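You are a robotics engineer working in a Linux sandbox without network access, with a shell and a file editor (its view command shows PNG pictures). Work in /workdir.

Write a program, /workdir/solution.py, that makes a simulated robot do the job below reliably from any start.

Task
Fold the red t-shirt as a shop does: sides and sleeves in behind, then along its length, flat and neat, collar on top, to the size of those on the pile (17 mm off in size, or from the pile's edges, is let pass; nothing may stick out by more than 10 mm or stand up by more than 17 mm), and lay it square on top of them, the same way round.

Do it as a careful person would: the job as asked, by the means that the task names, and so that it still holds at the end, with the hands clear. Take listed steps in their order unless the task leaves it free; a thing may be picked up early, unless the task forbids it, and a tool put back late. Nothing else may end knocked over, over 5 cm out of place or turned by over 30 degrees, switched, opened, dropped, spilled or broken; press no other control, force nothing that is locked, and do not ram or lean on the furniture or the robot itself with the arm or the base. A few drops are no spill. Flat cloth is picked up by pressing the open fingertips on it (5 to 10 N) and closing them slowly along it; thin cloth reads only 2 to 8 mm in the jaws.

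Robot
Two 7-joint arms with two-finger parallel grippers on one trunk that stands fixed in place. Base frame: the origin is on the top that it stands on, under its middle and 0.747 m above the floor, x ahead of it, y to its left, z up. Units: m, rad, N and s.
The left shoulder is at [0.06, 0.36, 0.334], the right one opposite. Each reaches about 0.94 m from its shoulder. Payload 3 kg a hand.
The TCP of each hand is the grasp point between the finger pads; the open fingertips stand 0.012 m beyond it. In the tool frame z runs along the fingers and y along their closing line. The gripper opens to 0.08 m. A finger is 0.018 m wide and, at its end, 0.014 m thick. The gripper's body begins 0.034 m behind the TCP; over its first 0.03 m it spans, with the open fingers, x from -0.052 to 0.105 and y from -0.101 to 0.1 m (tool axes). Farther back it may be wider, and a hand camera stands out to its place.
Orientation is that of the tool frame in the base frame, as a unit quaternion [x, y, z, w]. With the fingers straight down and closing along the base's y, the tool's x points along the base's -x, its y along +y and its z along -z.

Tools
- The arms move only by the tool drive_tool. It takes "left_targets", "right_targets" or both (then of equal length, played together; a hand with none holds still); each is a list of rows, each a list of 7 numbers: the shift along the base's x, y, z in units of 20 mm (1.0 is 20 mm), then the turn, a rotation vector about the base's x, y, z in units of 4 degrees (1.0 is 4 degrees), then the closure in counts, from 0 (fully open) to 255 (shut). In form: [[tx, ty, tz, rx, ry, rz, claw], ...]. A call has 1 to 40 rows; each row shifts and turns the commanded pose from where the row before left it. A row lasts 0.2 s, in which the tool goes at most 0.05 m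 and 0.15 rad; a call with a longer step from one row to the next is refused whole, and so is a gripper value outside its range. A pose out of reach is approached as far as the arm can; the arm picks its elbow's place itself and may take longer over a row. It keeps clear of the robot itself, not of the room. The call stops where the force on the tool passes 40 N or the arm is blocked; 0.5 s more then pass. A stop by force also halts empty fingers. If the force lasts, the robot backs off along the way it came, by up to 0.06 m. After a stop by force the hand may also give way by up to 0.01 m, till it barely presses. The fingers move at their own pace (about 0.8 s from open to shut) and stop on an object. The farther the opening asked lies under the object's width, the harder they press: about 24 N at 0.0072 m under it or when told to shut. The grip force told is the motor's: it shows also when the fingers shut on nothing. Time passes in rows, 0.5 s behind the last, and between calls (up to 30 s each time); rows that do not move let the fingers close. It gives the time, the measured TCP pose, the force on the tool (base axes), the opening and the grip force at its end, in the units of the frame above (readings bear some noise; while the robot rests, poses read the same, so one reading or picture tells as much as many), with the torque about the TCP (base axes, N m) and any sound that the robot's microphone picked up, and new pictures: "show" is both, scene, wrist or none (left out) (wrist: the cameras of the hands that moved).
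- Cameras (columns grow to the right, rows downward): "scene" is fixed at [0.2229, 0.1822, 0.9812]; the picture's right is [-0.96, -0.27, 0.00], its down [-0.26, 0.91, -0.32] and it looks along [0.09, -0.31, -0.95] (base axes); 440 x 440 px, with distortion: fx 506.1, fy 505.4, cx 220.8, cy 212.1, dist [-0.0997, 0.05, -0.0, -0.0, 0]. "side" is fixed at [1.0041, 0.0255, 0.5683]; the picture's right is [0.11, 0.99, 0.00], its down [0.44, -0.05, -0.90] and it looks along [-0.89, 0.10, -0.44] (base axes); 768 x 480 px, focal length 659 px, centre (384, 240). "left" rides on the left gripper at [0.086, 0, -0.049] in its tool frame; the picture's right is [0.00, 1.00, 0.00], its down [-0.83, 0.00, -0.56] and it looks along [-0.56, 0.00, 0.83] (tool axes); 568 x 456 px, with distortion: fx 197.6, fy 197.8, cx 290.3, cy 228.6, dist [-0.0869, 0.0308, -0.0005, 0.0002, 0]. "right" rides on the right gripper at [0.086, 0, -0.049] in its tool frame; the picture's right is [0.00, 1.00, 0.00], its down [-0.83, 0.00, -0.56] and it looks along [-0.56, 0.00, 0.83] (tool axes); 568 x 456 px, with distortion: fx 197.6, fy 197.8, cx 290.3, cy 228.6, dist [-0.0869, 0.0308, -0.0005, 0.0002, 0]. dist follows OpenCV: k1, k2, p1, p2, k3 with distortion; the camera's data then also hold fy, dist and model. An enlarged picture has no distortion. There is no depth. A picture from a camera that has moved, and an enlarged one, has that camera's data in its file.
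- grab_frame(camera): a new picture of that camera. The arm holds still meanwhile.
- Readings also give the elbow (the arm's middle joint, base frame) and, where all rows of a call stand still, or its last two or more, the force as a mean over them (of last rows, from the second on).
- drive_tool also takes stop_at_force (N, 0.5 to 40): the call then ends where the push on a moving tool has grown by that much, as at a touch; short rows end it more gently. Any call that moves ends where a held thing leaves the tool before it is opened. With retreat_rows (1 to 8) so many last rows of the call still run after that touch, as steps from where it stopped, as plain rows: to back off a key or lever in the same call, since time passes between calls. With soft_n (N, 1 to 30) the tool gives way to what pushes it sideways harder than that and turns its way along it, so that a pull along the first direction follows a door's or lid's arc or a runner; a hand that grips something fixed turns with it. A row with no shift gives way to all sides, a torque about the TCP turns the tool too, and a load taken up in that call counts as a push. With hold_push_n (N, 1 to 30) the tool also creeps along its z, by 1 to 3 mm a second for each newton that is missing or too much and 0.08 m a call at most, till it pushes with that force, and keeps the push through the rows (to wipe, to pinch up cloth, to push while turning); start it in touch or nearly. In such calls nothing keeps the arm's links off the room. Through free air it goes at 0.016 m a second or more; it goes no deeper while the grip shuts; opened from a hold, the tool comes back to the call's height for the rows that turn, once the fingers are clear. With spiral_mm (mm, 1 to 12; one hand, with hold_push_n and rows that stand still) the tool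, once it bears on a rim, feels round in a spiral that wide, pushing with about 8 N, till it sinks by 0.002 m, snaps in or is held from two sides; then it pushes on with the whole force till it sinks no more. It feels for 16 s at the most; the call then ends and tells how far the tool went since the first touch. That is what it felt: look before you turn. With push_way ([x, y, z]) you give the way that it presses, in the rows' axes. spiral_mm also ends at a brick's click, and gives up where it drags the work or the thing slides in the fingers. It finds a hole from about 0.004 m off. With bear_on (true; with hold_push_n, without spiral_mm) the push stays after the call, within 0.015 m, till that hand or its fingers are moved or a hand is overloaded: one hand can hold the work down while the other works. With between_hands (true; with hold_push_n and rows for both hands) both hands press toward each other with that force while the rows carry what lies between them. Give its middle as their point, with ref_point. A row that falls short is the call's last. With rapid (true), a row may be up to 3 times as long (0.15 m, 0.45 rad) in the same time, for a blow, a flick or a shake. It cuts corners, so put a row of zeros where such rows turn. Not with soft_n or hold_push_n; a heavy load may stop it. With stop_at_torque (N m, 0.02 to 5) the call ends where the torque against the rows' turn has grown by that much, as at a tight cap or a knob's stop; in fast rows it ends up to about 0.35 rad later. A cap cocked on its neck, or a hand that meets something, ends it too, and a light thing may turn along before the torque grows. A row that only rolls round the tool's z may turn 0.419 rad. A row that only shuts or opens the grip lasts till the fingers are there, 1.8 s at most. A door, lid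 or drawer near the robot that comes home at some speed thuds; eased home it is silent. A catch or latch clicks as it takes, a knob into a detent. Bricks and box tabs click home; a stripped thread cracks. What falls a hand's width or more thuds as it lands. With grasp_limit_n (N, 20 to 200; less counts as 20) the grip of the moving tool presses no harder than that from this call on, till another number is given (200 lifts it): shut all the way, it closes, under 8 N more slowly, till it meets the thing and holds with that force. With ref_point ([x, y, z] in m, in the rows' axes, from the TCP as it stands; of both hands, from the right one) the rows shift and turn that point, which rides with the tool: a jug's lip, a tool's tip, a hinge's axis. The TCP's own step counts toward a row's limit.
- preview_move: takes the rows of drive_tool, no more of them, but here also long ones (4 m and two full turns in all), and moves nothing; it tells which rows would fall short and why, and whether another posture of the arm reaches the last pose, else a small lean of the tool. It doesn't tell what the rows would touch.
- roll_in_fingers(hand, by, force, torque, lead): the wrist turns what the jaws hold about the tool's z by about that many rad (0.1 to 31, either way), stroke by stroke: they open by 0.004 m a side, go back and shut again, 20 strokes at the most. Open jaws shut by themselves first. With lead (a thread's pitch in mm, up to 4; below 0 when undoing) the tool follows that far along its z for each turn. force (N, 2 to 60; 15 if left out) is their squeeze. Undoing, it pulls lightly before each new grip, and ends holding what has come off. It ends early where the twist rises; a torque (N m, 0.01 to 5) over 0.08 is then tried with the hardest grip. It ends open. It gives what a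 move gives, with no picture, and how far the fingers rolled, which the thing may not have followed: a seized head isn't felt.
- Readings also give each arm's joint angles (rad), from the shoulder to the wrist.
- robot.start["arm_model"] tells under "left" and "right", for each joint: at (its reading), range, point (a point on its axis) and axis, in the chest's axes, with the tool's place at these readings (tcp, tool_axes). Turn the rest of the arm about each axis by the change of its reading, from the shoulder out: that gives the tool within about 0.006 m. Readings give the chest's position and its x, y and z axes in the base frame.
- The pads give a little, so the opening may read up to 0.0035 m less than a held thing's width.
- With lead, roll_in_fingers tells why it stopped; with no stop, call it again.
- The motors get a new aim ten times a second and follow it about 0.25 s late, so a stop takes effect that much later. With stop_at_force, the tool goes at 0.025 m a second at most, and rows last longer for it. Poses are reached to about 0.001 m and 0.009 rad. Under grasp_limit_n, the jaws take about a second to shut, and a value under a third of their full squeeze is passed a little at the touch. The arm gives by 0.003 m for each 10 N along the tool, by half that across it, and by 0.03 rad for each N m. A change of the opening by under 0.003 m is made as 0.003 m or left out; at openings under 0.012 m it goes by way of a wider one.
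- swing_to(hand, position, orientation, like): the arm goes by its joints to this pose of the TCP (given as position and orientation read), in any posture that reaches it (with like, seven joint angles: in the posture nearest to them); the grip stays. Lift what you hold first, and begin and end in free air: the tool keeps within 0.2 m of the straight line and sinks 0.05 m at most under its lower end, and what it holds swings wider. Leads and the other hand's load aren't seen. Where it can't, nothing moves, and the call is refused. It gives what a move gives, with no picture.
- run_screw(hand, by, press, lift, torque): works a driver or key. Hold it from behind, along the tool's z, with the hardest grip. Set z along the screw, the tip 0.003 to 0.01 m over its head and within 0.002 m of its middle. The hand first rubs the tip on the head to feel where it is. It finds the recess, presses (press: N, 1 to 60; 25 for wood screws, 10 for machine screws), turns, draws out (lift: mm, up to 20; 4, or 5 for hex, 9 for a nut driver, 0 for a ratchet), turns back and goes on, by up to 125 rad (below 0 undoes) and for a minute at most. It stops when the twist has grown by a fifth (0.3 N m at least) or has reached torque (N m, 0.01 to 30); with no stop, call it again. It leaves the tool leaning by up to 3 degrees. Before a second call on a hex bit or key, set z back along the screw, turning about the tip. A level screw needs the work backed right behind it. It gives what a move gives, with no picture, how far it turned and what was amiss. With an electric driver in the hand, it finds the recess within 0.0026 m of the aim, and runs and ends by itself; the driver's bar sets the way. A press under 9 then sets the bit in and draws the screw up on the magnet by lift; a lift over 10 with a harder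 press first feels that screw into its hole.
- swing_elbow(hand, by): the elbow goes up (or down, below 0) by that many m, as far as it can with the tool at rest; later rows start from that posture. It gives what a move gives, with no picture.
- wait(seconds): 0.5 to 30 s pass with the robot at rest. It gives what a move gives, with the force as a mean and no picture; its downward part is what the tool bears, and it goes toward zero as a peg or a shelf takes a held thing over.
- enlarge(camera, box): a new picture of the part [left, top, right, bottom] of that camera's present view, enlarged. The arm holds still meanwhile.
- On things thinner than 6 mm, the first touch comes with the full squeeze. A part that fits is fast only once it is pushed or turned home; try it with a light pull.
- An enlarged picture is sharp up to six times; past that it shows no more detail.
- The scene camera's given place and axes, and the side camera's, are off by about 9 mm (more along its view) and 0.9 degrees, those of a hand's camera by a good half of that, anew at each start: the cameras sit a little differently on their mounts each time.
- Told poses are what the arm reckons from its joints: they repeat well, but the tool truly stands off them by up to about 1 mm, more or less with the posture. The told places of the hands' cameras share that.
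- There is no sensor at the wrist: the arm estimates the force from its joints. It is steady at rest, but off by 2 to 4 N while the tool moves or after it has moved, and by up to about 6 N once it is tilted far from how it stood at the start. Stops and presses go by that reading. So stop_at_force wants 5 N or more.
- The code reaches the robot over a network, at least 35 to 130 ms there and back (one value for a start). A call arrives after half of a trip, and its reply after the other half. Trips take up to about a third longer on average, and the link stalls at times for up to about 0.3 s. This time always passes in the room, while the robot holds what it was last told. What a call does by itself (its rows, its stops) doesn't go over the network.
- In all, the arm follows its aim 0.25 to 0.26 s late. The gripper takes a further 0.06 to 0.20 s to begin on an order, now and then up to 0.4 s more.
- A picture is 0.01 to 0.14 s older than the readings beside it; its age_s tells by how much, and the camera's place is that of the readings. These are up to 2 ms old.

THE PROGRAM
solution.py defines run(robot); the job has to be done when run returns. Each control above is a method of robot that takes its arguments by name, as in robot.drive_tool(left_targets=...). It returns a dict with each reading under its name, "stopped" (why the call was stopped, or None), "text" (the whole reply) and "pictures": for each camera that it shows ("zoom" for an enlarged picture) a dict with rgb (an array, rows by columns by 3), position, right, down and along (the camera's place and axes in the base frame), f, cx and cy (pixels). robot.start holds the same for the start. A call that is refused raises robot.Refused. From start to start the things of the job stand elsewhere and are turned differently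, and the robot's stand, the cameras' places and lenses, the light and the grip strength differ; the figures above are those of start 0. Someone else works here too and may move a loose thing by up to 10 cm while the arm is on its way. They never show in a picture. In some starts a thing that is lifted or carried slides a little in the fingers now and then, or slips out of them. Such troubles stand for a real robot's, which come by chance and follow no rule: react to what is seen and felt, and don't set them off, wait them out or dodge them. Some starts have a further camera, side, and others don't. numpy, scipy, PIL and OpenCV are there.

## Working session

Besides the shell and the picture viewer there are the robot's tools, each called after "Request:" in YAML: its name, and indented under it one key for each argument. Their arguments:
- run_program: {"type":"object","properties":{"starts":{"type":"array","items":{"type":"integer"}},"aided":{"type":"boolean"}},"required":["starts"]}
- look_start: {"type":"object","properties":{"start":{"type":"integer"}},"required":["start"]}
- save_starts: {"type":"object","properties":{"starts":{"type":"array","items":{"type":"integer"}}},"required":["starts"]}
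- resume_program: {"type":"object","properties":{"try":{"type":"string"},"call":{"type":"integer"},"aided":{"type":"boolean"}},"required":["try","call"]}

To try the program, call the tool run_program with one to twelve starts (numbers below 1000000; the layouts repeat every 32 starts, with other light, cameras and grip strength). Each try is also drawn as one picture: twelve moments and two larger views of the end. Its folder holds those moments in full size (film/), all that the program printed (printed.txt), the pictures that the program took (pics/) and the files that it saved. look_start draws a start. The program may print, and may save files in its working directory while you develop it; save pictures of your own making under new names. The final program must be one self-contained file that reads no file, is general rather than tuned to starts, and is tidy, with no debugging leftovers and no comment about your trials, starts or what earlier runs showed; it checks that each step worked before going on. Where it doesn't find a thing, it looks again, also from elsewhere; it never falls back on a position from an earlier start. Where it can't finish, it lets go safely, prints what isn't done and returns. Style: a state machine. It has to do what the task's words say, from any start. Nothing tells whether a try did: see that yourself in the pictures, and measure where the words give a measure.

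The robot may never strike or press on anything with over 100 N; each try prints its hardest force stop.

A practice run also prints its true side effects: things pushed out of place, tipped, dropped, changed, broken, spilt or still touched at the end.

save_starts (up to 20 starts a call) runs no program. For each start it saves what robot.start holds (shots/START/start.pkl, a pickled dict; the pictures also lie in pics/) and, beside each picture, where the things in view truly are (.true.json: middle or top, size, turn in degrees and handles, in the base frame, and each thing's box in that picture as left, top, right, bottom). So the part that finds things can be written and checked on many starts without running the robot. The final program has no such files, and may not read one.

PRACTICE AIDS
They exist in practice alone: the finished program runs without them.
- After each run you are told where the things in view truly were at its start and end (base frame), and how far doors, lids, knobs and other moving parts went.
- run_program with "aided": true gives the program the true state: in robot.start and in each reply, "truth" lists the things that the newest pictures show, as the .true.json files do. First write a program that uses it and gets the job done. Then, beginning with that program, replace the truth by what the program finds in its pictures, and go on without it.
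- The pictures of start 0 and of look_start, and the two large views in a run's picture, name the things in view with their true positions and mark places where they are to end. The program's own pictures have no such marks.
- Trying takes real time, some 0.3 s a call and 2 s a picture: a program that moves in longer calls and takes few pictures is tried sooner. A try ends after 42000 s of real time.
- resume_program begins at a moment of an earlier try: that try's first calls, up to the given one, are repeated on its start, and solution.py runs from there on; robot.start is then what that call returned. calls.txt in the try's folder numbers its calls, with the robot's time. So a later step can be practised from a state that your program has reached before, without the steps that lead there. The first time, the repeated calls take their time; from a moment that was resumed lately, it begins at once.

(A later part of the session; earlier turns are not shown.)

View /workdir/v/scene0.png

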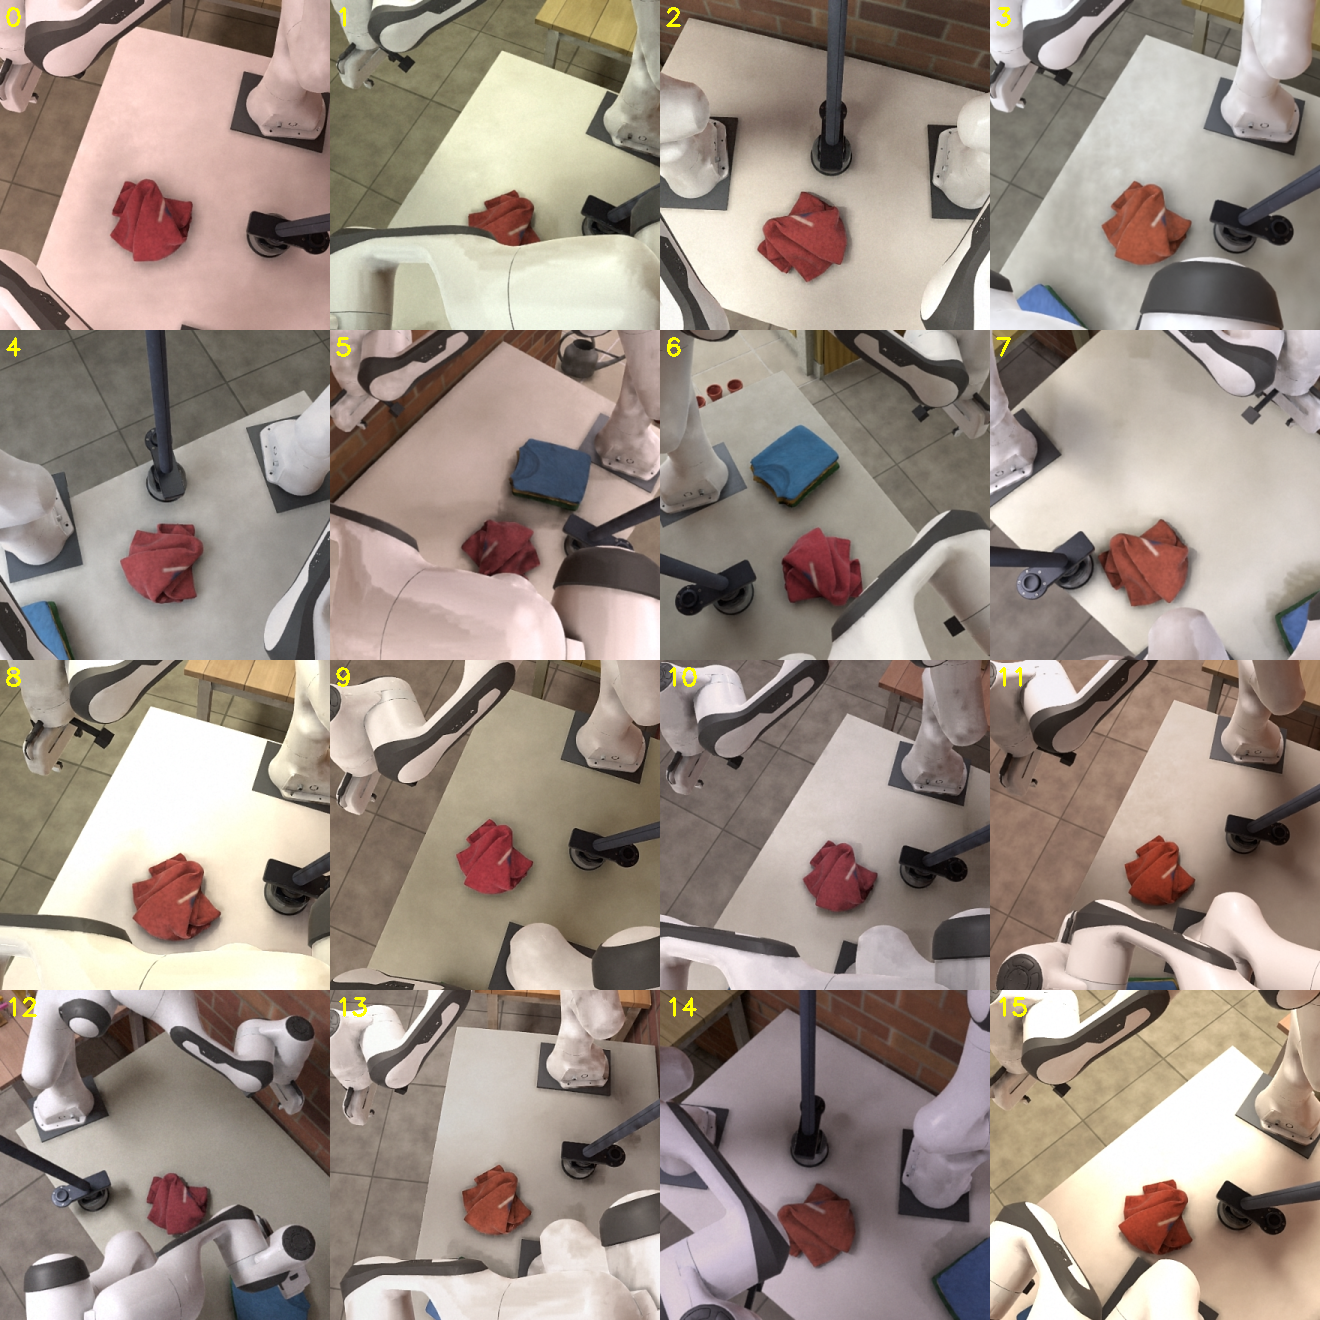

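View /workdir/v/side0.png

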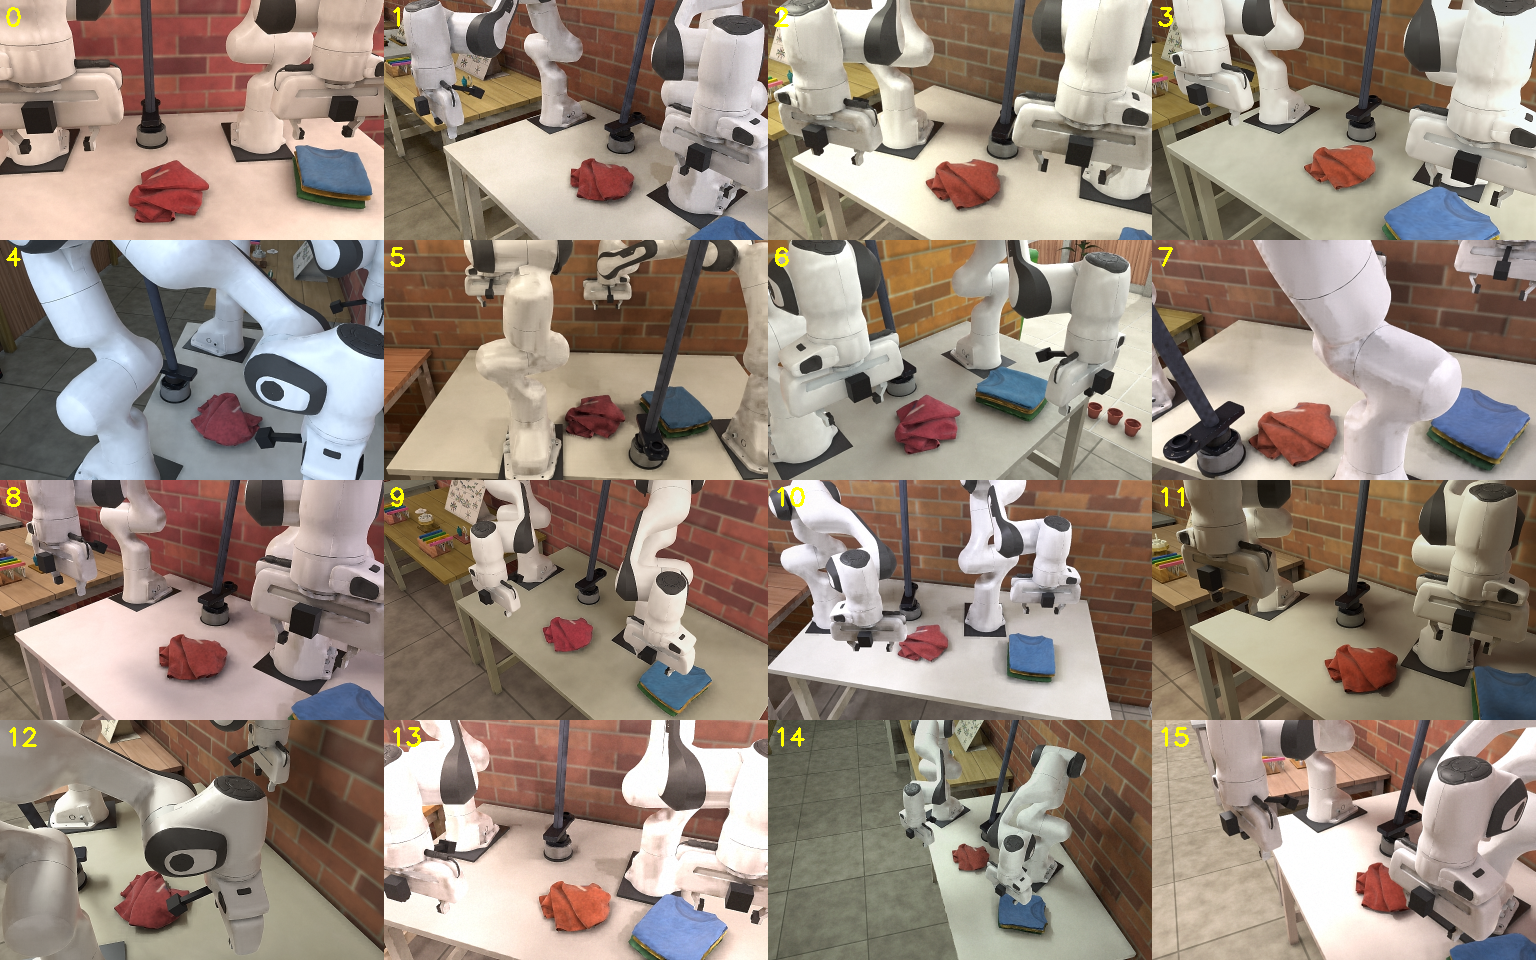

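View /workdir/v/scene1.png

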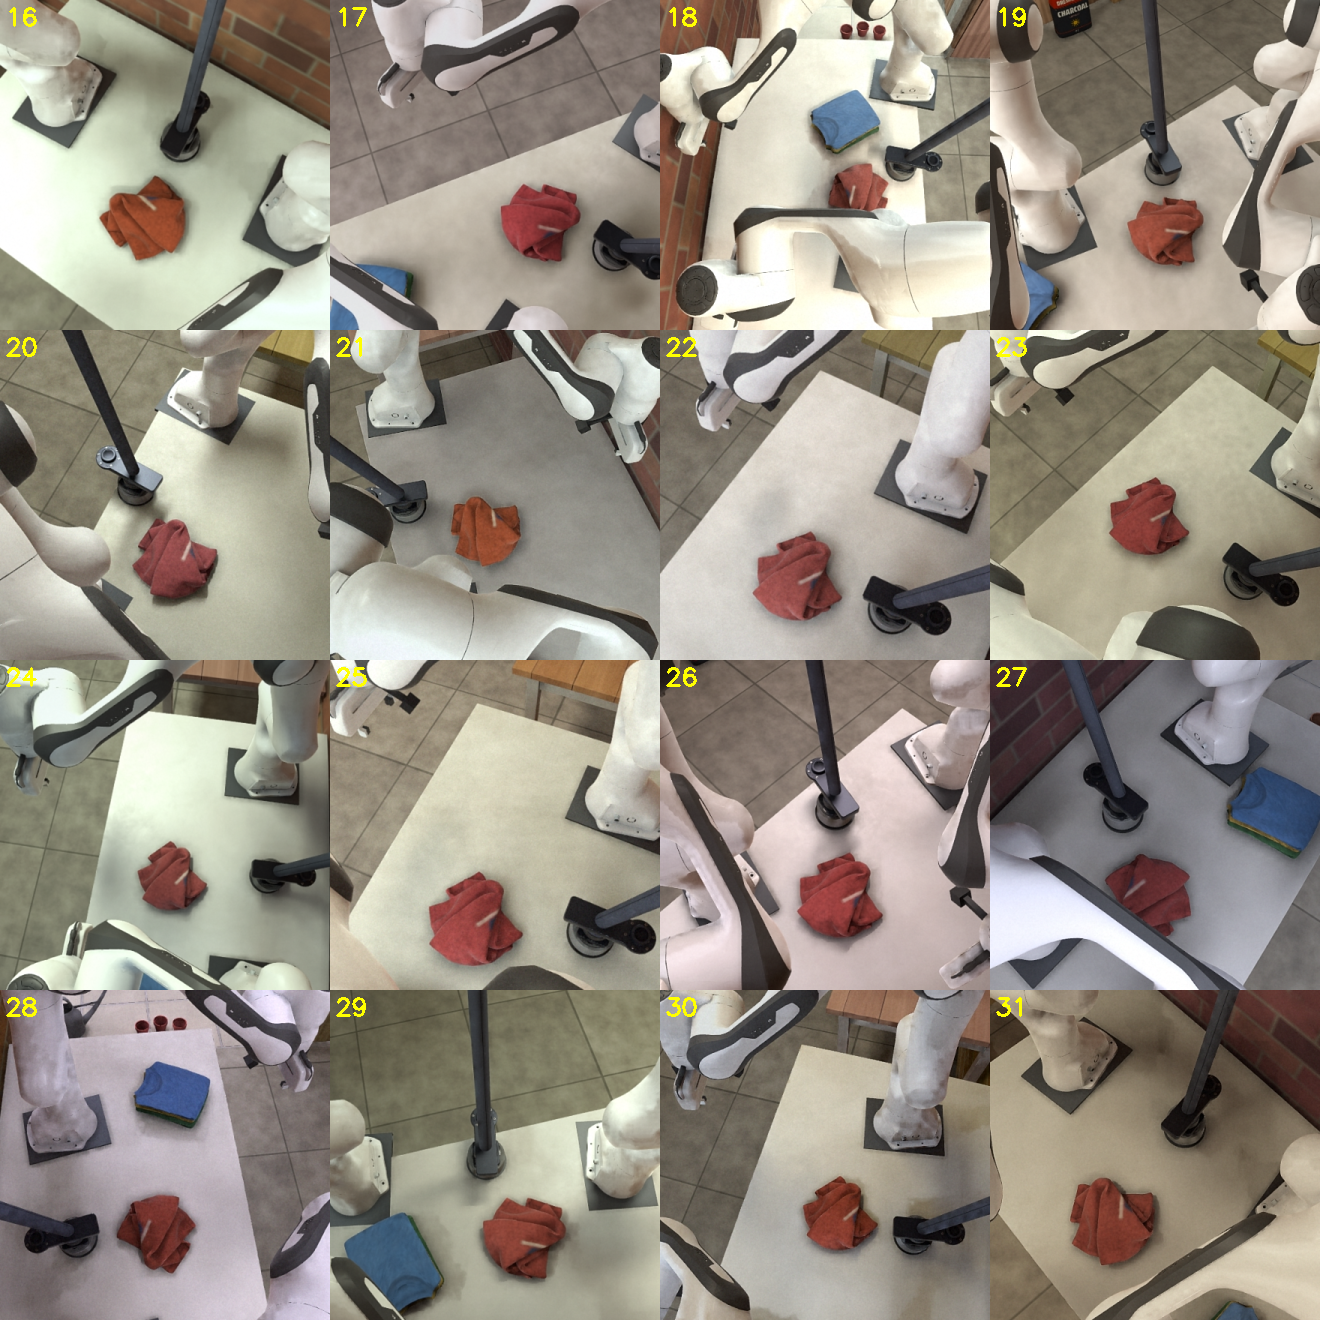

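```bash
cd /workdir; python3 - <<'E'
import pickle,json,numpy as np
for s in range(32):
    th={}
    for c in ['scene','side','left','right']:
        for t in json.load(open(f'shots/{s}/pics/000_{c}.true.json'))['things']: th[t['name']]=t
    r=th.get('red t-shirt')
    oc=np.array(r['own_corners']); n=np.array(r['neck'])
    d=oc[3]-oc[2]
    print(s,list(th)[4:], np.round(np.degrees(np.arctan2(d[1],d[0]))), np.round([np.linalg.norm(oc[i]-oc[j]) for i in range(4) for j in range(i)],3), oc[:,2], np.round(np.linalg.norm(n-oc[0]),3))
import mujoco; print(mujoco.__version__)
E
```

```text
0 [] -42.0 [0.061 0.092 0.074 0.138 0.119 0.193] [-0.004 -0.006 -0.006 -0.006] 0.112
1 [] -75.0 [0.062 0.092 0.074 0.138 0.119 0.193] [ 0.001  0.    -0.001 -0.001] 0.113
2 [] -73.0 [0.062 0.092 0.074 0.139 0.12  0.193] [-0.002 -0.003 -0.004 -0.004] 0.112
3 [] -58.0 [0.062 0.093 0.074 0.139 0.12  0.194] [-0.001 -0.003 -0.003 -0.003] 0.113
4 [] 127.0 [0.062 0.092 0.074 0.139 0.119 0.193] [-0.001 -0.002 -0.002 -0.002] 0.112
5 [] 121.0 [0.061 0.091 0.073 0.138 0.12  0.193] [-0.002 -0.003 -0.004 -0.003] 0.112
6 [] -62.0 [0.062 0.092 0.074 0.139 0.119 0.194] [0.003 0.001 0.001 0.001] 0.112
7 [] 132.0 [0.062 0.093 0.074 0.138 0.12  0.193] [-0.002 -0.003 -0.004 -0.003] 0.113
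8 [] -79.0 [0.062 0.092 0.073 0.139 0.119 0.193] [0.002 0.001 0.001 0.001] 0.113
9 [] -66.0 [0.061 0.092 0.074 0.138 0.119 0.193] [ 0.    -0.001 -0.002 -0.001] 0.112
10 [] -58.0 [0.062 0.093 0.074 0.138 0.119 0.193] [ 0.    -0.002 -0.002 -0.002] 0.113
11 [] -78.0 [0.061 0.092 0.074 0.139 0.119 0.193] [ 0.    -0.002 -0.002 -0.002] 0.112
12 [] 104.0 [0.061 0.092 0.073 0.139 0.12  0.193] [-0.005 -0.007 -0.007 -0.007] 0.113
13 [] -89.0 [0.062 0.092 0.073 0.139 0.12  0.193] [-0.006 -0.008 -0.008 -0.008] 0.113
14 [] -73.0 [0.061 0.092 0.074 0.139 0.119 0.193] [-0.004 -0.005 -0.006 -0.005] 0.112
15 [] -79.0 [0.061 0.092 0.074 0.138 0.118 0.193] [-0.004 -0.006 -0.006 -0.006] 0.112
16 [] -63.0 [0.062 0.092 0.073 0.138 0.119 0.192] [-0.006 -0.007 -0.008 -0.007] 0.113
17 [] -110.0 [0.062 0.092 0.073 0.139 0.12  0.193] [ 0.    -0.002 -0.002 -0.002] 0.113
18 [] 131.0 [0.062 0.092 0.074 0.139 0.12  0.193] [-0.004 -0.005 -0.006 -0.006] 0.113
19 [] 113.0 [0.062 0.092 0.074 0.139 0.12  0.194] [0.003 0.002 0.001 0.002] 0.113
20 [] 142.0 [0.062 0.092 0.074 0.138 0.119 0.193] [0.003 0.001 0.001 0.001] 0.112
21 [] 128.0 [0.062 0.092 0.074 0.139 0.119 0.193] [ 0.    -0.001 -0.002 -0.001] 0.113
22 [] -79.0 [0.062 0.093 0.074 0.139 0.119 0.194] [-0.005 -0.006 -0.006 -0.006] 0.113
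23 [] -63.0 [0.062 0.092 0.074 0.139 0.119 0.193] [0.003 0.002 0.001 0.001] 0.113
24 [] -83.0 [0.061 0.091 0.074 0.138 0.119 0.193] [-0.004 -0.006 -0.006 -0.006] 0.112
25 [] -71.0 [0.062 0.092 0.074 0.139 0.12  0.193] [-0.003 -0.004 -0.004 -0.004] 0.113
26 [] 134.0 [0.062 0.092 0.074 0.138 0.12  0.193] [-0.005 -0.006 -0.007 -0.006] 0.113
27 [] -60.0 [0.062 0.092 0.074 0.139 0.12  0.194] [-0.007 -0.008 -0.009 -0.008] 0.113
28 [] -87.0 [0.063 0.093 0.074 0.138 0.119 0.193] [-0.003 -0.005 -0.005 -0.005] 0.113
29 [] 121.0 [0.062 0.092 0.074 0.139 0.12  0.193] [0.002 0.001 0.    0.001] 0.112
30 [] -88.0 [0.061 0.091 0.073 0.138 0.119 0.192] [ 0.    -0.002 -0.002 -0.002] 0.113
31 [] -97.0 [0.062 0.092 0.074 0.139 0.12  0.194] [-0.003 -0.004 -0.005 -0.004] 0.113
3.10.0
```

```bash
mkdir -p /workdir/dev && cd /workdir/dev && cat > base0.py <<'E'
import math, time, pickle
import numpy as np, cv2
from scipy.spatial.transform import Rotation as Rot

DOWN = np.array([[-1.,0,0],[0,1,0],[0,0,-1]])
def tool(yaw=0., pitch=0., roll=0.):
    """yaw about z; pitch>0 leans the fingers back (toward the camera side)"""
    return Rot.from_euler('z',yaw,degrees=True).as_matrix() @ Rot.from_euler('y',pitch,degrees=True).as_matrix() @ Rot.from_euler('x',roll,degrees=True).as_matrix() @ DOWN
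class Bot:
    def __init__(s, robot):
        s.r=robot; s.last=robot.start; s.claw={'left':0,'right':0}
        for h in s.claw:
            if s.last[h+'_opening']<0.03: s.claw[h]=255
        s.n=0
    def pos(s,h): return np.array(s.last[h+'_position'])
    def rot(s,h): return Rot.from_quat(s.last[h+'_orientation']).as_matrix()
    def force(s,h): return np.array(s.last[h+'_ft_force'])
    def rows(s,h,way,n):
        pass
    def move(s, left=None, right=None, speed=0.2, claw=None, nmin=1, **kw):
        tg={h:t for h,t in (('left',left),('right',right)) if t is not None}
        d={}; n=nmin
        for h,(p,R) in tg.items():
            dp=np.array(p,float)-s.pos(h)
            dr=np.zeros(3) if R is None else Rot.from_matrix(R@s.rot(h).T).as_rotvec()
            d[h]=(dp,dr)
            n=max(n,math.ceil(np.linalg.norm(dp)/(speed*0.2)),math.ceil(np.linalg.norm(dr)/0.14))
        a={}
        for h,(dp,dr) in d.items():
            if claw is not None: s.claw[h]=claw
            a[h+'_targets']=[[*map(float,dp/n/0.02),*map(float,np.degrees(dr)/n/4),s.claw[h]] for _ in range(n)]
        for i in range(0,n,40):
            s.last=s.r.drive_tool(**{k:v[i:i+40] for k,v in a.items()},**kw)
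            if s.last['stopped']: print('STOP',s.last['stopped']); break
        return s.last
    def grip(s,h,c,n=1,**kw):
        c0=s.claw[h]; s.claw[h]=c
        s.last=s.r.drive_tool(**{h+'_targets':[[0,0,0,0,0,0,int(round(c0+(c-c0)*(i+1)/n))] for i in range(n)]},**kw)
        return s.last
    def say(s,tag=''):
        l=s.last
        print(tag,'t',l['t'],*[f"| {h[0]} {l[h+'_position']} F{l[h+'_ft_force']} o{l[h+'_opening']}" for h in ('left','right')], l['stopped'] or '')
    def truth(s,l=None):
        l=l or s.last
        for t in l.get('truth',[]) if isinstance(l.get('truth'),list) else l.get('truth',{}).get('things',[]):
            if t['name']=='red t-shirt': return t
E
cat > e1.py <<'E'
def run(robot):
    b=Bot(robot); t0=time.time()
    print(list(robot.start.keys())); print(robot.start.get('truth'))
    print([a for a in dir(robot) if not a.startswith('_')])
    c=np.array(b.truth(robot.start)['centre'])
    b.move(left=([0.30,0.50,0.35],tool(0,34)),right=([c[0]-0.03,c[1],0.25],tool(0,34)),show='both'); b.say(); print(b.last['text'], time.time()-t0)
    print(list(b.last.keys()))
    r=robot.enlarge(camera='right',box=[190,130,390,330]); print(r['text'],{k:(v if k!='rgb' else v.shape) for k,v in r['pictures']['zoom'].items()}, time.time()-t0)
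    r=robot.enlarge(camera='left',box=[170,100,410,340]); print({k:(v if k!='rgb' else v.shape) for k,v in r['pictures']['zoom'].items()})
    r=robot.enlarge(camera='left',box=[0,0,568,456]); print({k:(v if k!='rgb' else v.shape) for k,v in r['pictures']['zoom'].items()})
    b.move(right=([0.38,-0.041,0.10],tool(0,0))); b.say()
    b.move(right=([0.365,-0.025,0.04],tool(0,0))); b.say()
    b.move(right=([0.365,-0.025,-0.02],tool(0,0)),speed=0.03,stop_at_force=6,show='wrist'); b.say(); print(b.last['text'], time.time()-t0)
    b.grip('right',255,10,hold_push_n=7,show='wrist'); b.say(); print(b.last['text'], time.time()-t0)
    b.move(right=([0.365,-0.025,0.2],tool(0,0)),show='both'); b.say(); print(b.truth(), time.time()-t0)
    b.move(right=([0.365,-0.025,0.4],tool(0,0)),show='both'); b.say(); print(b.truth(), time.time()-t0)
    b.move(right=([0.365,-0.025,0.62],tool(0,0)),show='both'); b.say(); print(b.truth(), time.time()-t0)
E
cat base0.py e1.py > ../solution.py
```

```text
(no output)
```

Request:
run_program:
  starts: [0]
  aided: true

```text
start 0: the program ran to its end; ended at 23 s after 11 calls; force stops 0; side effects: red tee is still touched; picture: runs/004_start0/film.png
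truly, at the start (base frame, m): red t-shirt middle [0.292, 0.045, 0.014], its own corners (two of the hem, then the upper outer ends) [[0.328, 0.087, -0.004], [0.291, 0.038, -0.006], [0.236, 0.087, -0.006], [0.38, -0.041, -0.006]], the middle of its top edge [0.265, -0.006, -0.005], 22% lying open; folded blue t-shirt middle [0.279, 0.497, 0.045], turned 71.0 degrees; folded yellow t-shirt middle [0.271, 0.503, 0.023], turned 72.0 degrees; folded green t-shirt middle [0.275, 0.494, 0.003], turned 70.0 degrees
truly, at the end (base frame, m): red t-shirt middle [0.336, -0.026, 0.484], its own corners (two of the hem, then the upper outer ends) [[0.358, -0.003, 0.47], [0.354, 0.03, 0.392], [0.28, 0.002, 0.287], [0.383, -0.031, 0.596]], the middle of its top edge [0.345, -0.049, 0.365], 12% lying open; folded blue t-shirt middle [0.279, 0.497, 0.045], turned 71.0 degrees; folded yellow t-shirt middle [0.271, 0.503, 0.023], turned 72.0 degrees; folded green t-shirt middle [0.275, 0.494, 0.003], turned 70.0 degrees
e commanded pose now lies on the row's line, as far along as the tool got 20.318559408187866
 t 17.4 | l [0.3, 0.5, 0.3499] F[1.2, 1.5, -0.3] o0.08 | r [0.3658, -0.0236, 0.0134] F[-0.1, 2.8, 7.5] o0.0078 
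t: 17.4
left_position: [0.3, 0.5, 0.3499]
left_orientation: [0.0, 0.956, 0.0, -0.292]
left_ft_force: [1.2, 1.5, -0.3]
left_mean force: [1.17, 1.48, -0.25]
left_ft_torque: [0.01, 0.08, -0.17]
left_opening: 0.08
left_gripper_force: 0.0
left_joint angles: [-0.141, -0.501, -0.201, 2.482, -0.26, 1.726, -0.255]
left_elbow: [-0.0219, 0.3652, 0.6502]
right_position: [0.3658, -0.0236, 0.0134]
right_orientation: [0.004, 1.0, 0.002, 0.0]
right_ft_force: [-0.1, 2.8, 7.5]
right_mean force: [-0.85, 2.22, 6.73]
right_ft_torque: [0.07, 0.01, -0.1]
right_opening: 0.0078
right_gripper_force: 5.5
right_joint angles: [0.675, 0.461, 0.11, 2.492, -0.239, 0.195, 1.018]
right_elbow: [0.2209, -0.2191, 0.5809]
right joints allow a turn about the tool's z of: [2.094, -5.236]
chest position: [-0.0001, 0.0002, 0.3341]
chest axes: [[1.0, 0.0, 0.0001], [0.0, 1.0, 0.0], [-0.0001, 0.0, 1.0]] 85.8416395187378
 t 19.0 | l [0.3, 0.5, 0.3499] F[1.5, 1.5, 0.5] o0.08 | r [0.3636, -0.0269, 0.1975] F[-0.9, -0.3, -1.3] o0.007 
{'name': 'red t-shirt', 'centre': [0.32, -0.007, 0.085], 'corners': [[0.309, 0.076, 0.009], [0.208, 0.014, 0.003], [0.261, -0.09, 0.013], [0.42, -0.046, 0.127]], 'top_z': 0.215, 'own_corners': [[0.356, -0.019, 0.051], [0.346, -0.02, -0.006], [0.274, 0.063, -0.006], [0.38, -0.033, 0.174]], 'lies_open': 0.16, 'neck': [0.271, -0.064, -0.006]} 97.55725860595703
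 t 21.0 | l [0.3, 0.5, 0.3499] F[1.5, 1.5, 0.5] o0.08 | r [0.3652, -0.0247, 0.4008] F[-3.0, 0.1, -1.5] o0.007 
{'name': 'red t-shirt', 'centre': [0.338, -0.025, 0.265], 'corners': [[0.391, 0.038, 0.253], [0.293, 0.048, 0.148], [0.284, -0.091, 0.11], [0.427, -0.04, 0.332]], 'top_z': 0.41, 'own_corners': [[0.36, -0.002, 0.252], [0.357, 0.029, 0.174], [0.282, 0.002, 0.069], [0.383, -0.03, 0.377]], 'lies_open': 0.13, 'neck': [0.353, -0.046, 0.147]} 114.35625195503235
 t 22.9 | l [0.3, 0.5, 0.3499] F[1.5, 1.5, 0.5] o0.08 | r [0.3648, -0.0258, 0.6195] F[0.0, 1.1, -2.1] o0.007 
{'name': 'red t-shirt', 'centre': [0.336, -0.026, 0.484], 'corners': [[0.282, 0.046, 0.368], [0.28, -0.091, 0.329], [0.38, -0.081, 0.358], [0.39, 0.036, 0.471]], 'top_z': 0.629, 'own_corners': [[0.358, -0.004, 0.47], [0.354, 0.029, 0.392], [0.281, 0.001, 0.287], [0.383, -0.031, 0.596]], 'lies_open': 0.12, 'neck': [0.346, -0.05, 0.366]} 132.3474931716919
```

```bash
cd /workdir/runs/004_start0; ls . pics film; cat calls.txt | cut -c1-200; head -c 6000 printed.txt
```

```text
.:
calls.txt
film
film.png
pics
printed.txt
solution.py

film:
00_0s.png
01_3s.png
02_3s.png
03_9s.png
04_17s.png
05_17s.png
06_19s.png
07_19s.png
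08_21s.png
09_23s.png
10_23s.png
11_23s.png

pics:
000_left.json
000_left.png
000_right.json
000_right.png
000_scene.json
000_scene.png
000_side.json
000_side.png
001_left.json
001_left.png
001_right.json
001_right.png
001_scene.json
001_scene.png
002_zoom.json
002_zoom.png
003_zoom.json
003_zoom.png
004_zoom.json
004_zoom.png
007_right.json
007_right.png
009_right.json
009_right.png
011_right.json
011_right.png
011_scene.json
011_scene.png
012_right.json
012_right.png
012_scene.json
012_scene.png
013_right.json
013_right.png
013_scene.json
013_scene.png
1 3.2 s drive_tool
2 3.3 s enlarge
3 3.4 s enlarge
4 3.5 s enlarge
5 6.1 s drive_tool
6 7.1 s drive_tool
7 9.2 s drive_tool
8 17.4 s drive_tool
9 19.0 s drive_tool
10 21.0 s drive_tool
11 22.9 s drive_tool
['stopped', 'text', 't', 'left_position', 'left_orientation', 'left_ft_force', 'left_ft_torque', 'left_opening', 'left_gripper_force', 'left_joint angles', 'left_elbow', 'right_position', 'right_orientation', 'right_ft_force', 'right_ft_torque', 'right_opening', 'right_gripper_force', 'right_joint angles', 'right_elbow', 'chest position', 'chest axes', 'truth', 'pictures', 'arm_model']
[{'name': 'red t-shirt', 'centre': [0.292, 0.045, 0.014], 'corners': [[0.248, 0.13, 0.009], [0.209, -0.028, 0.003], [0.391, -0.037, -0.002], [0.385, 0.107, 0.008]], 'top_z': 0.058, 'own_corners': [[0.328, 0.087, -0.004], [0.291, 0.038, -0.006], [0.236, 0.087, -0.006], [0.38, -0.041, -0.006]], 'lies_open': 0.22, 'neck': [0.265, -0.006, -0.005]}, {'name': 'folded blue t-shirt', 'centre': [0.279, 0.497, 0.045], 'size': [0.189, 0.229, 0.021], 'yaw': 71.0, 'tilt': 0, 'foot_top_z': [0.034, 0.055]}, {'name': 'folded yellow t-shirt', 'centre': [0.271, 0.503, 0.023], 'size': [0.189, 0.229, 0.021], 'yaw': 72.0, 'tilt': 0, 'foot_top_z': [0.011, 0.036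]}, {'name': 'folded green t-shirt', 'centre': [0.275, 0.494, 0.003], 'size': [0.189, 0.229, 0.021], 'yaw': 70.0, 'tilt': 0, 'foot_top_z': [-0.01, 0.015]}]
['Refused', 'start']
 t 3.2 | l [0.2999, 0.5001, 0.3499] F[1.5, 1.9, -1.2] o0.08 | r [0.2623, 0.0447, 0.2497] F[-0.7, -0.3, -0.3] o0.08 
t: 3.2
left_position: [0.2999, 0.5001, 0.3499]
left_orientation: [0.0, 0.956, 0.0, -0.292]
left_ft_force: [1.5, 1.9, -1.2]
left_ft_torque: [-0.04, 0.12, -0.12]
left_opening: 0.08
left_gripper_force: 0.1
left_joint angles: [-0.141, -0.501, -0.201, 2.482, -0.26, 1.726, -0.255]
left_elbow: [-0.0219, 0.3652, 0.6502]
right_position: [0.2623, 0.0447, 0.2497]
right_orientation: [0.0, 0.956, 0.001, -0.292]
right_ft_force: [-0.7, -0.3, -0.3]
right_ft_torque: [-0.1, 0.02, -0.2]
right_opening: 0.08
right_gripper_force: 0.1
right_joint angles: [0.562, 0.03, 0.368, 2.255, 0.478, 1.274, 0.691]
right_elbow: [0.117, -0.2891, 0.6479]
left joints allow a turn about the tool's z of: [4.538, -3.142]
right joints allow a turn about the tool's z of: [1.222, -4.189]
chest position: [-0.0001, 0.0002, 0.3341]
chest axes: [[1.0, 0.0, 0.0], [0.0, 1.0, 0.0], [0.0, 0.0, 1.0]] 2.7385895252227783
['stopped', 'text', 't', 'left_position', 'left_orientation', 'left_ft_force', 'left_ft_torque', 'left_opening', 'left_gripper_force', 'left_joint angles', 'left_elbow', 'right_position', 'right_orientation', 'right_ft_force', 'right_ft_torque', 'right_opening', 'right_gripper_force', 'right_joint angles', 'right_elbow', "left joints allow a turn about the tool's z of", "right joints allow a turn about the tool's z of", 'chest position', 'chest axes', 'truth', 'pictures']
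2.18 times; it has an f, cx and cy of its own {'position': array([0.2184, 0.0449, 0.3374]), 'right': array([-0.0014,  1.    ,  0.0012]), 'down': array([1.    , 0.0013, 0.0047]), 'along': array([ 0.0047,  0.0012, -1.    ]), 'f': 430.5, 'cx': 284.8, 'cy': 222.9, 'age_s': 0.025, 'rgb': (453, 568, 3)} 3.1472606658935547
{'position': array([0.2577, 0.4999, 0.4373]), 'right': array([-0.0015,  1.    , -0.0012]), 'down': array([1.    , 0.0015, 0.0043]), 'along': array([ 0.0043, -0.0012, -1.    ]), 'f': 354.4, 'cx': 284.6, 'cy': 242.9, 'age_s': 0.045, 'rgb': (453, 568, 3)}
{'position': array([0.2576, 0.4999, 0.4373]), 'right': array([-0.0015,  1.    , -0.0012]), 'down': array([1.    , 0.0015, 0.0043]), 'along': array([ 0.0043, -0.0012, -1.    ]), 'f': 184.5, 'cx': 289.1, 'cy': 226.6, 'age_s': 0.045, 'rgb': (453, 568, 3)}
 t 6.1 | l [0.3, 0.5, 0.3499] F[1.5, 2.0, -1.3] o0.08 | r [0.3793, -0.0403, 0.0998] F[-2.0, -0.2, 0.0] o0.08 
 t 7.1 | l [0.3, 0.5, 0.3499] F[2.3, 2.0, -0.4] o0.08 | r [0.3656, -0.0253, 0.0403] F[-2.0, 0.0, 0.9] o0.08 
STOP stopped in row 7 (right hand): the force on the tool changed by as much as was asked; the commanded pose now lies on the row's line, as far along as the tool got
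 t 9.2 | l [0.3, 0.5, 0.3499] F[1.1, 1.5, -0.2] o0.08 | r [0.3653, -0.0244, 0.0139] F[-0.9, -0.2, 3.0] o0.08 stopped in row 7 (right hand): the force on the tool changed by as much as was asked; the commanded pose now lies on the row's line, as far along as the tool got
t: 9.2
left_position: [0.3, 0.5, 0.3499]
left_orientation: [0.0, 0.956, 0.0, -0.292]
left_ft_force: [1.1, 1.5, -0.2]
left_ft_torque: [0.01, 0.09, -0.17]
left_opening: 0.08
left_gripper_force: 0.1
left_joint angles: [-0.141, -0.501, -0.201, 2.482, -0.26, 1.726, -0.255]
left_elbow: [-0.0219, 0.3652, 0.6502]
right_position: [0.3653, -0.0244, 0.0139]
right_orientation: [-0.001, 1.0, 0.005, -0.002]
right_ft_force: [-0.9, -0.2, 3.0]
right_ft_torque: [0.17, -0.27, -0.05]
right_opening: 0.08
right_gripper_force: 0.1
right_joint angles: [0.66, 0.457, 0.122, 2.498, -0.237, 0.19, 1.004]
right_elbow: [0.222, -0.2211, 0.5809]
right joints allow a turn about the tool's z of: [2.094, -5.236]
chest position: [-0.0001, 0.0002, 0.3341]
chest axes: [[1.0, 0.0, 0.0], [0.0, 1.0, 0.0], [0.0, 0.0, 1.0]]
stopped in row 7 (right hand): the force on the tool changed by as much as was asked; the commanded pose now lies on the row's line, as far along as the tool got 20.318559408187866
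 t 17.4 | l [0.3, 0.5, 0.3499] F[1.2, 1.5, -0.3] o0.08 | r [0.3658, -0.0236, 0.0134] F[-0.1, 2.8, 7.5] o0.0078 
t: 17.4
left_position: [0.3, 0.5, 0.3499]
left_orientation: [0.0, 0.956, 0.0, -0.292]
left_ft_force: [1.2, 1.5, -0.3]
left_mean force: [1.17, 1.48, -0.25]
left_ft_torque: [0.01, 0.08, -0.17]
left_opening: 0.08
left_gripper_force: 0.0
left_joint angles: [-0.141, -0.501, -0.201, 2.482, -0.26, 1.726, -0.255]
left_elbow: [-0.0219, 0.3652, 0.6502]
right_position: [0.3658, -0.0236, 0.0134]
right_orientation: [0.004, 1.0, 0.002, 0.0]
right_ft_force: [-0.1, 2.8, 7.5]
right_mean force: [-0.85, 2.22, 6.73]
right_ft_torque: [0.07, 0.01, -0.1]
right_opening: 0.0078
right_gripper_force: 5.5
right_joint angles: [0.675, 0.461, 0.11, 2.492, -0.239, 0.195, 1.018]
right_elbow: [0.2209, -0.2191, 0.5809]
right joints allow a turn about the tool's z of: [2.094
```

View /workdir/runs/004_start0/film.png

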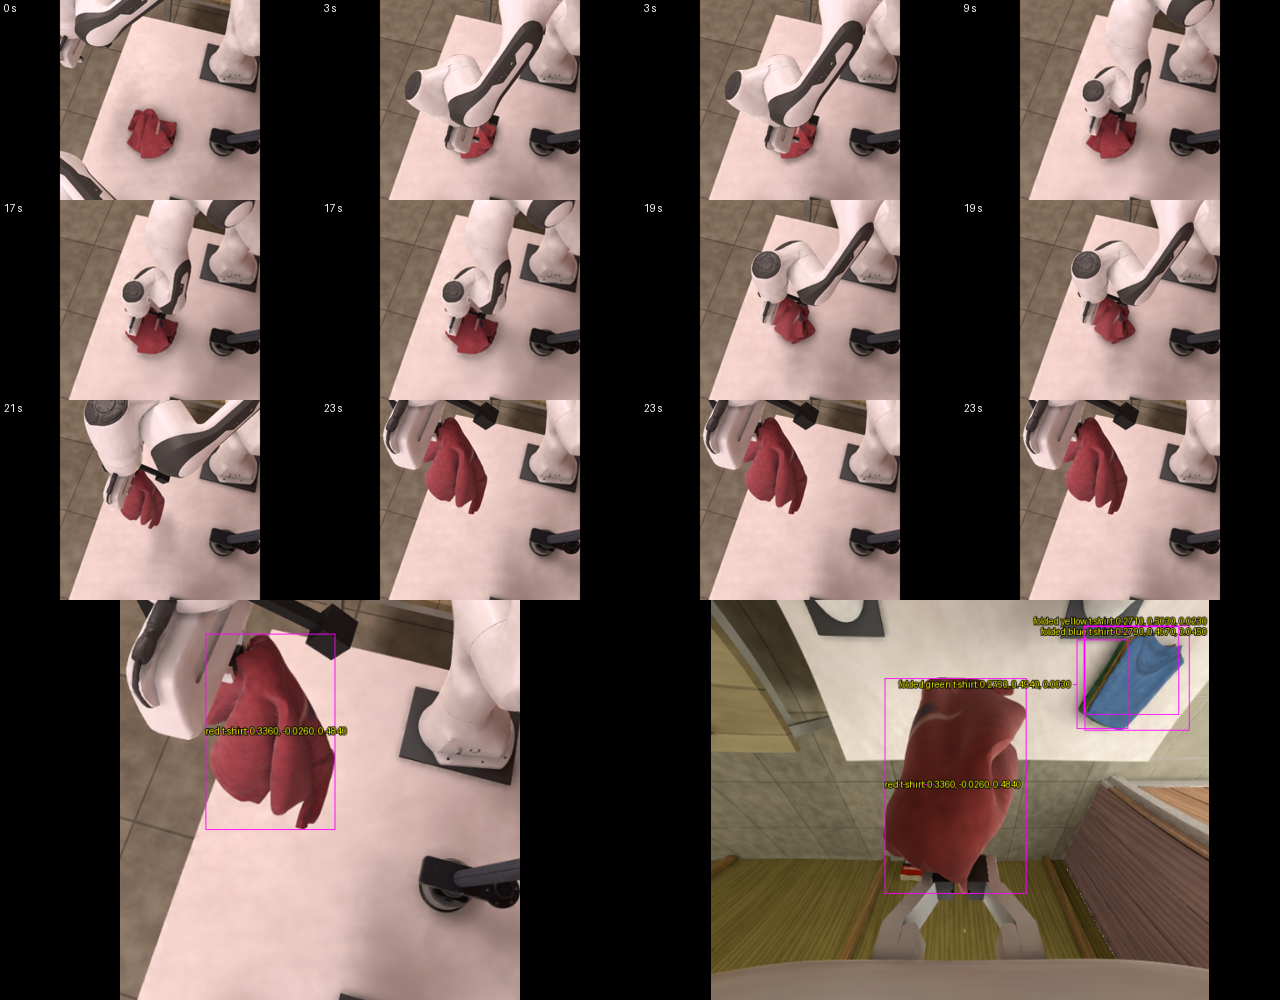

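```bash
cd /workdir/runs/004_start0/pics; python3 -c "
import cv2,numpy as np
a=[cv2.imread(f) for f in ['002_zoom.png','003_zoom.png','007_right.png','009_right.png']]
a=[cv2.resize(x,(568,456)) for x in a]
cv2.imwrite('/workdir/v/a.png',np.vstack([np.hstack(a[:2]),np.hstack(a[2:])]))"
```

```text
(no output)
```

View /workdir/v/a.png

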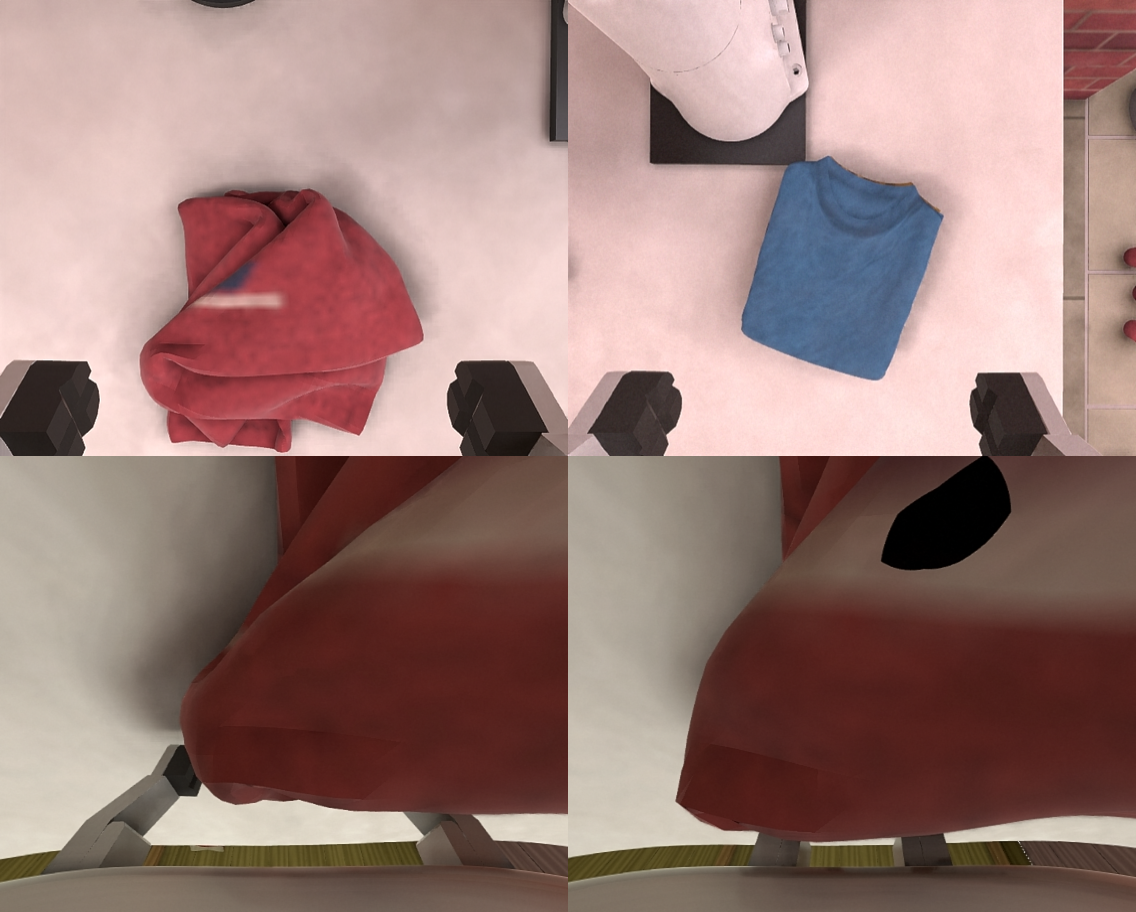

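```bash
cd /workdir; cat > dev/vis.py <<'E'
import numpy as np, cv2, json
def load(path):
    d=json.load(open(path.replace('.png','.json'))); d={k:(np.array(v) if isinstance(v,list) else v) for k,v in d.items()}
    d['rgb']=cv2.imread(path)[:,:,::-1].copy(); return d
def project(c,P):
    Q=np.asarray(P,float)-c['position']
    z=Q@c['along']; zz=np.maximum(z,1e-3); x=Q@c['right']/zz; y=Q@c['down']/zz
    r2=x*x+y*y
    if 'dist' in c:
        k1,k2,p1,p2,k3=c['dist']; g=1+k1*r2+k2*r2*r2+k3*r2**3
        x,y=x*g+2*p1*x*y+p2*(r2+2*x*x),y*g+p1*(r2+2*y*y)+2*p2*x*y
    u=c['f']*x+c['cx']; v=c.get('fy',c['f'])*y+c['cy']
    bad=(z<0.01)|(r2>6)
    return np.stack([np.where(bad,-1e4,u),np.where(bad,-1e4,v)],-1)
def ortho(c,z,x0=-0.2,x1=0.75,y0=-0.8,y1=0.8,res=0.004):
    X,Y=np.meshgrid(np.arange(x0,x1,res),np.arange(y0,y1,res),indexing='ij')
    uv=project(c,np.stack([X,Y,np.full_like(X,z)],-1)).astype(np.float32)
    im=cv2.remap(c['rgb'],uv[...,0],uv[...,1],cv2.INTER_LINEAR)
    ok=(uv[...,0]>=0)&(uv[...,1]>=0)&(uv[...,0]<c['rgb'].shape[1]-1)&(uv[...,1]<c['rgb'].shape[0]-1)
    return im,ok
E
python3 - <<'E'
import sys; sys.path.insert(0,'dev')
from vis import *
import pickle
ims=[]
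for s in range(32):
    P=pickle.load(open(f'shots/{s}/start.pkl','rb'))['pictures']
    out=None
    for c in ['side','left','right','scene']:
        im,ok=ortho(P[c],-0.005,res=0.005)
        if c in('left','right'):
            X,Y=np.meshgrid(np.arange(-0.2,0.75,.005),np.arange(-.8,.8,.005),indexing='ij')
            uv=project(P[c],np.stack([X,Y,0*X],-1)); ok&=uv[...,1]<280
        if out is None: out=im
        else: out[ok]=im[ok]
    for x in (0,0.5): cv2.line(out,(0,int((x+.2)/.005)),(320,int((x+.2)/.005)),(0,255,255),1)
    cv2.putText(out,str(s),(5,25),0,0.8,(255,255,0),2); ims.append(out)
cv2.imwrite('v/a.png',np.vstack([np.hstack(ims[i*5:i*5+5]) for i in range(6)])[:,:,::-1])
E
```

```text
(no output)
```

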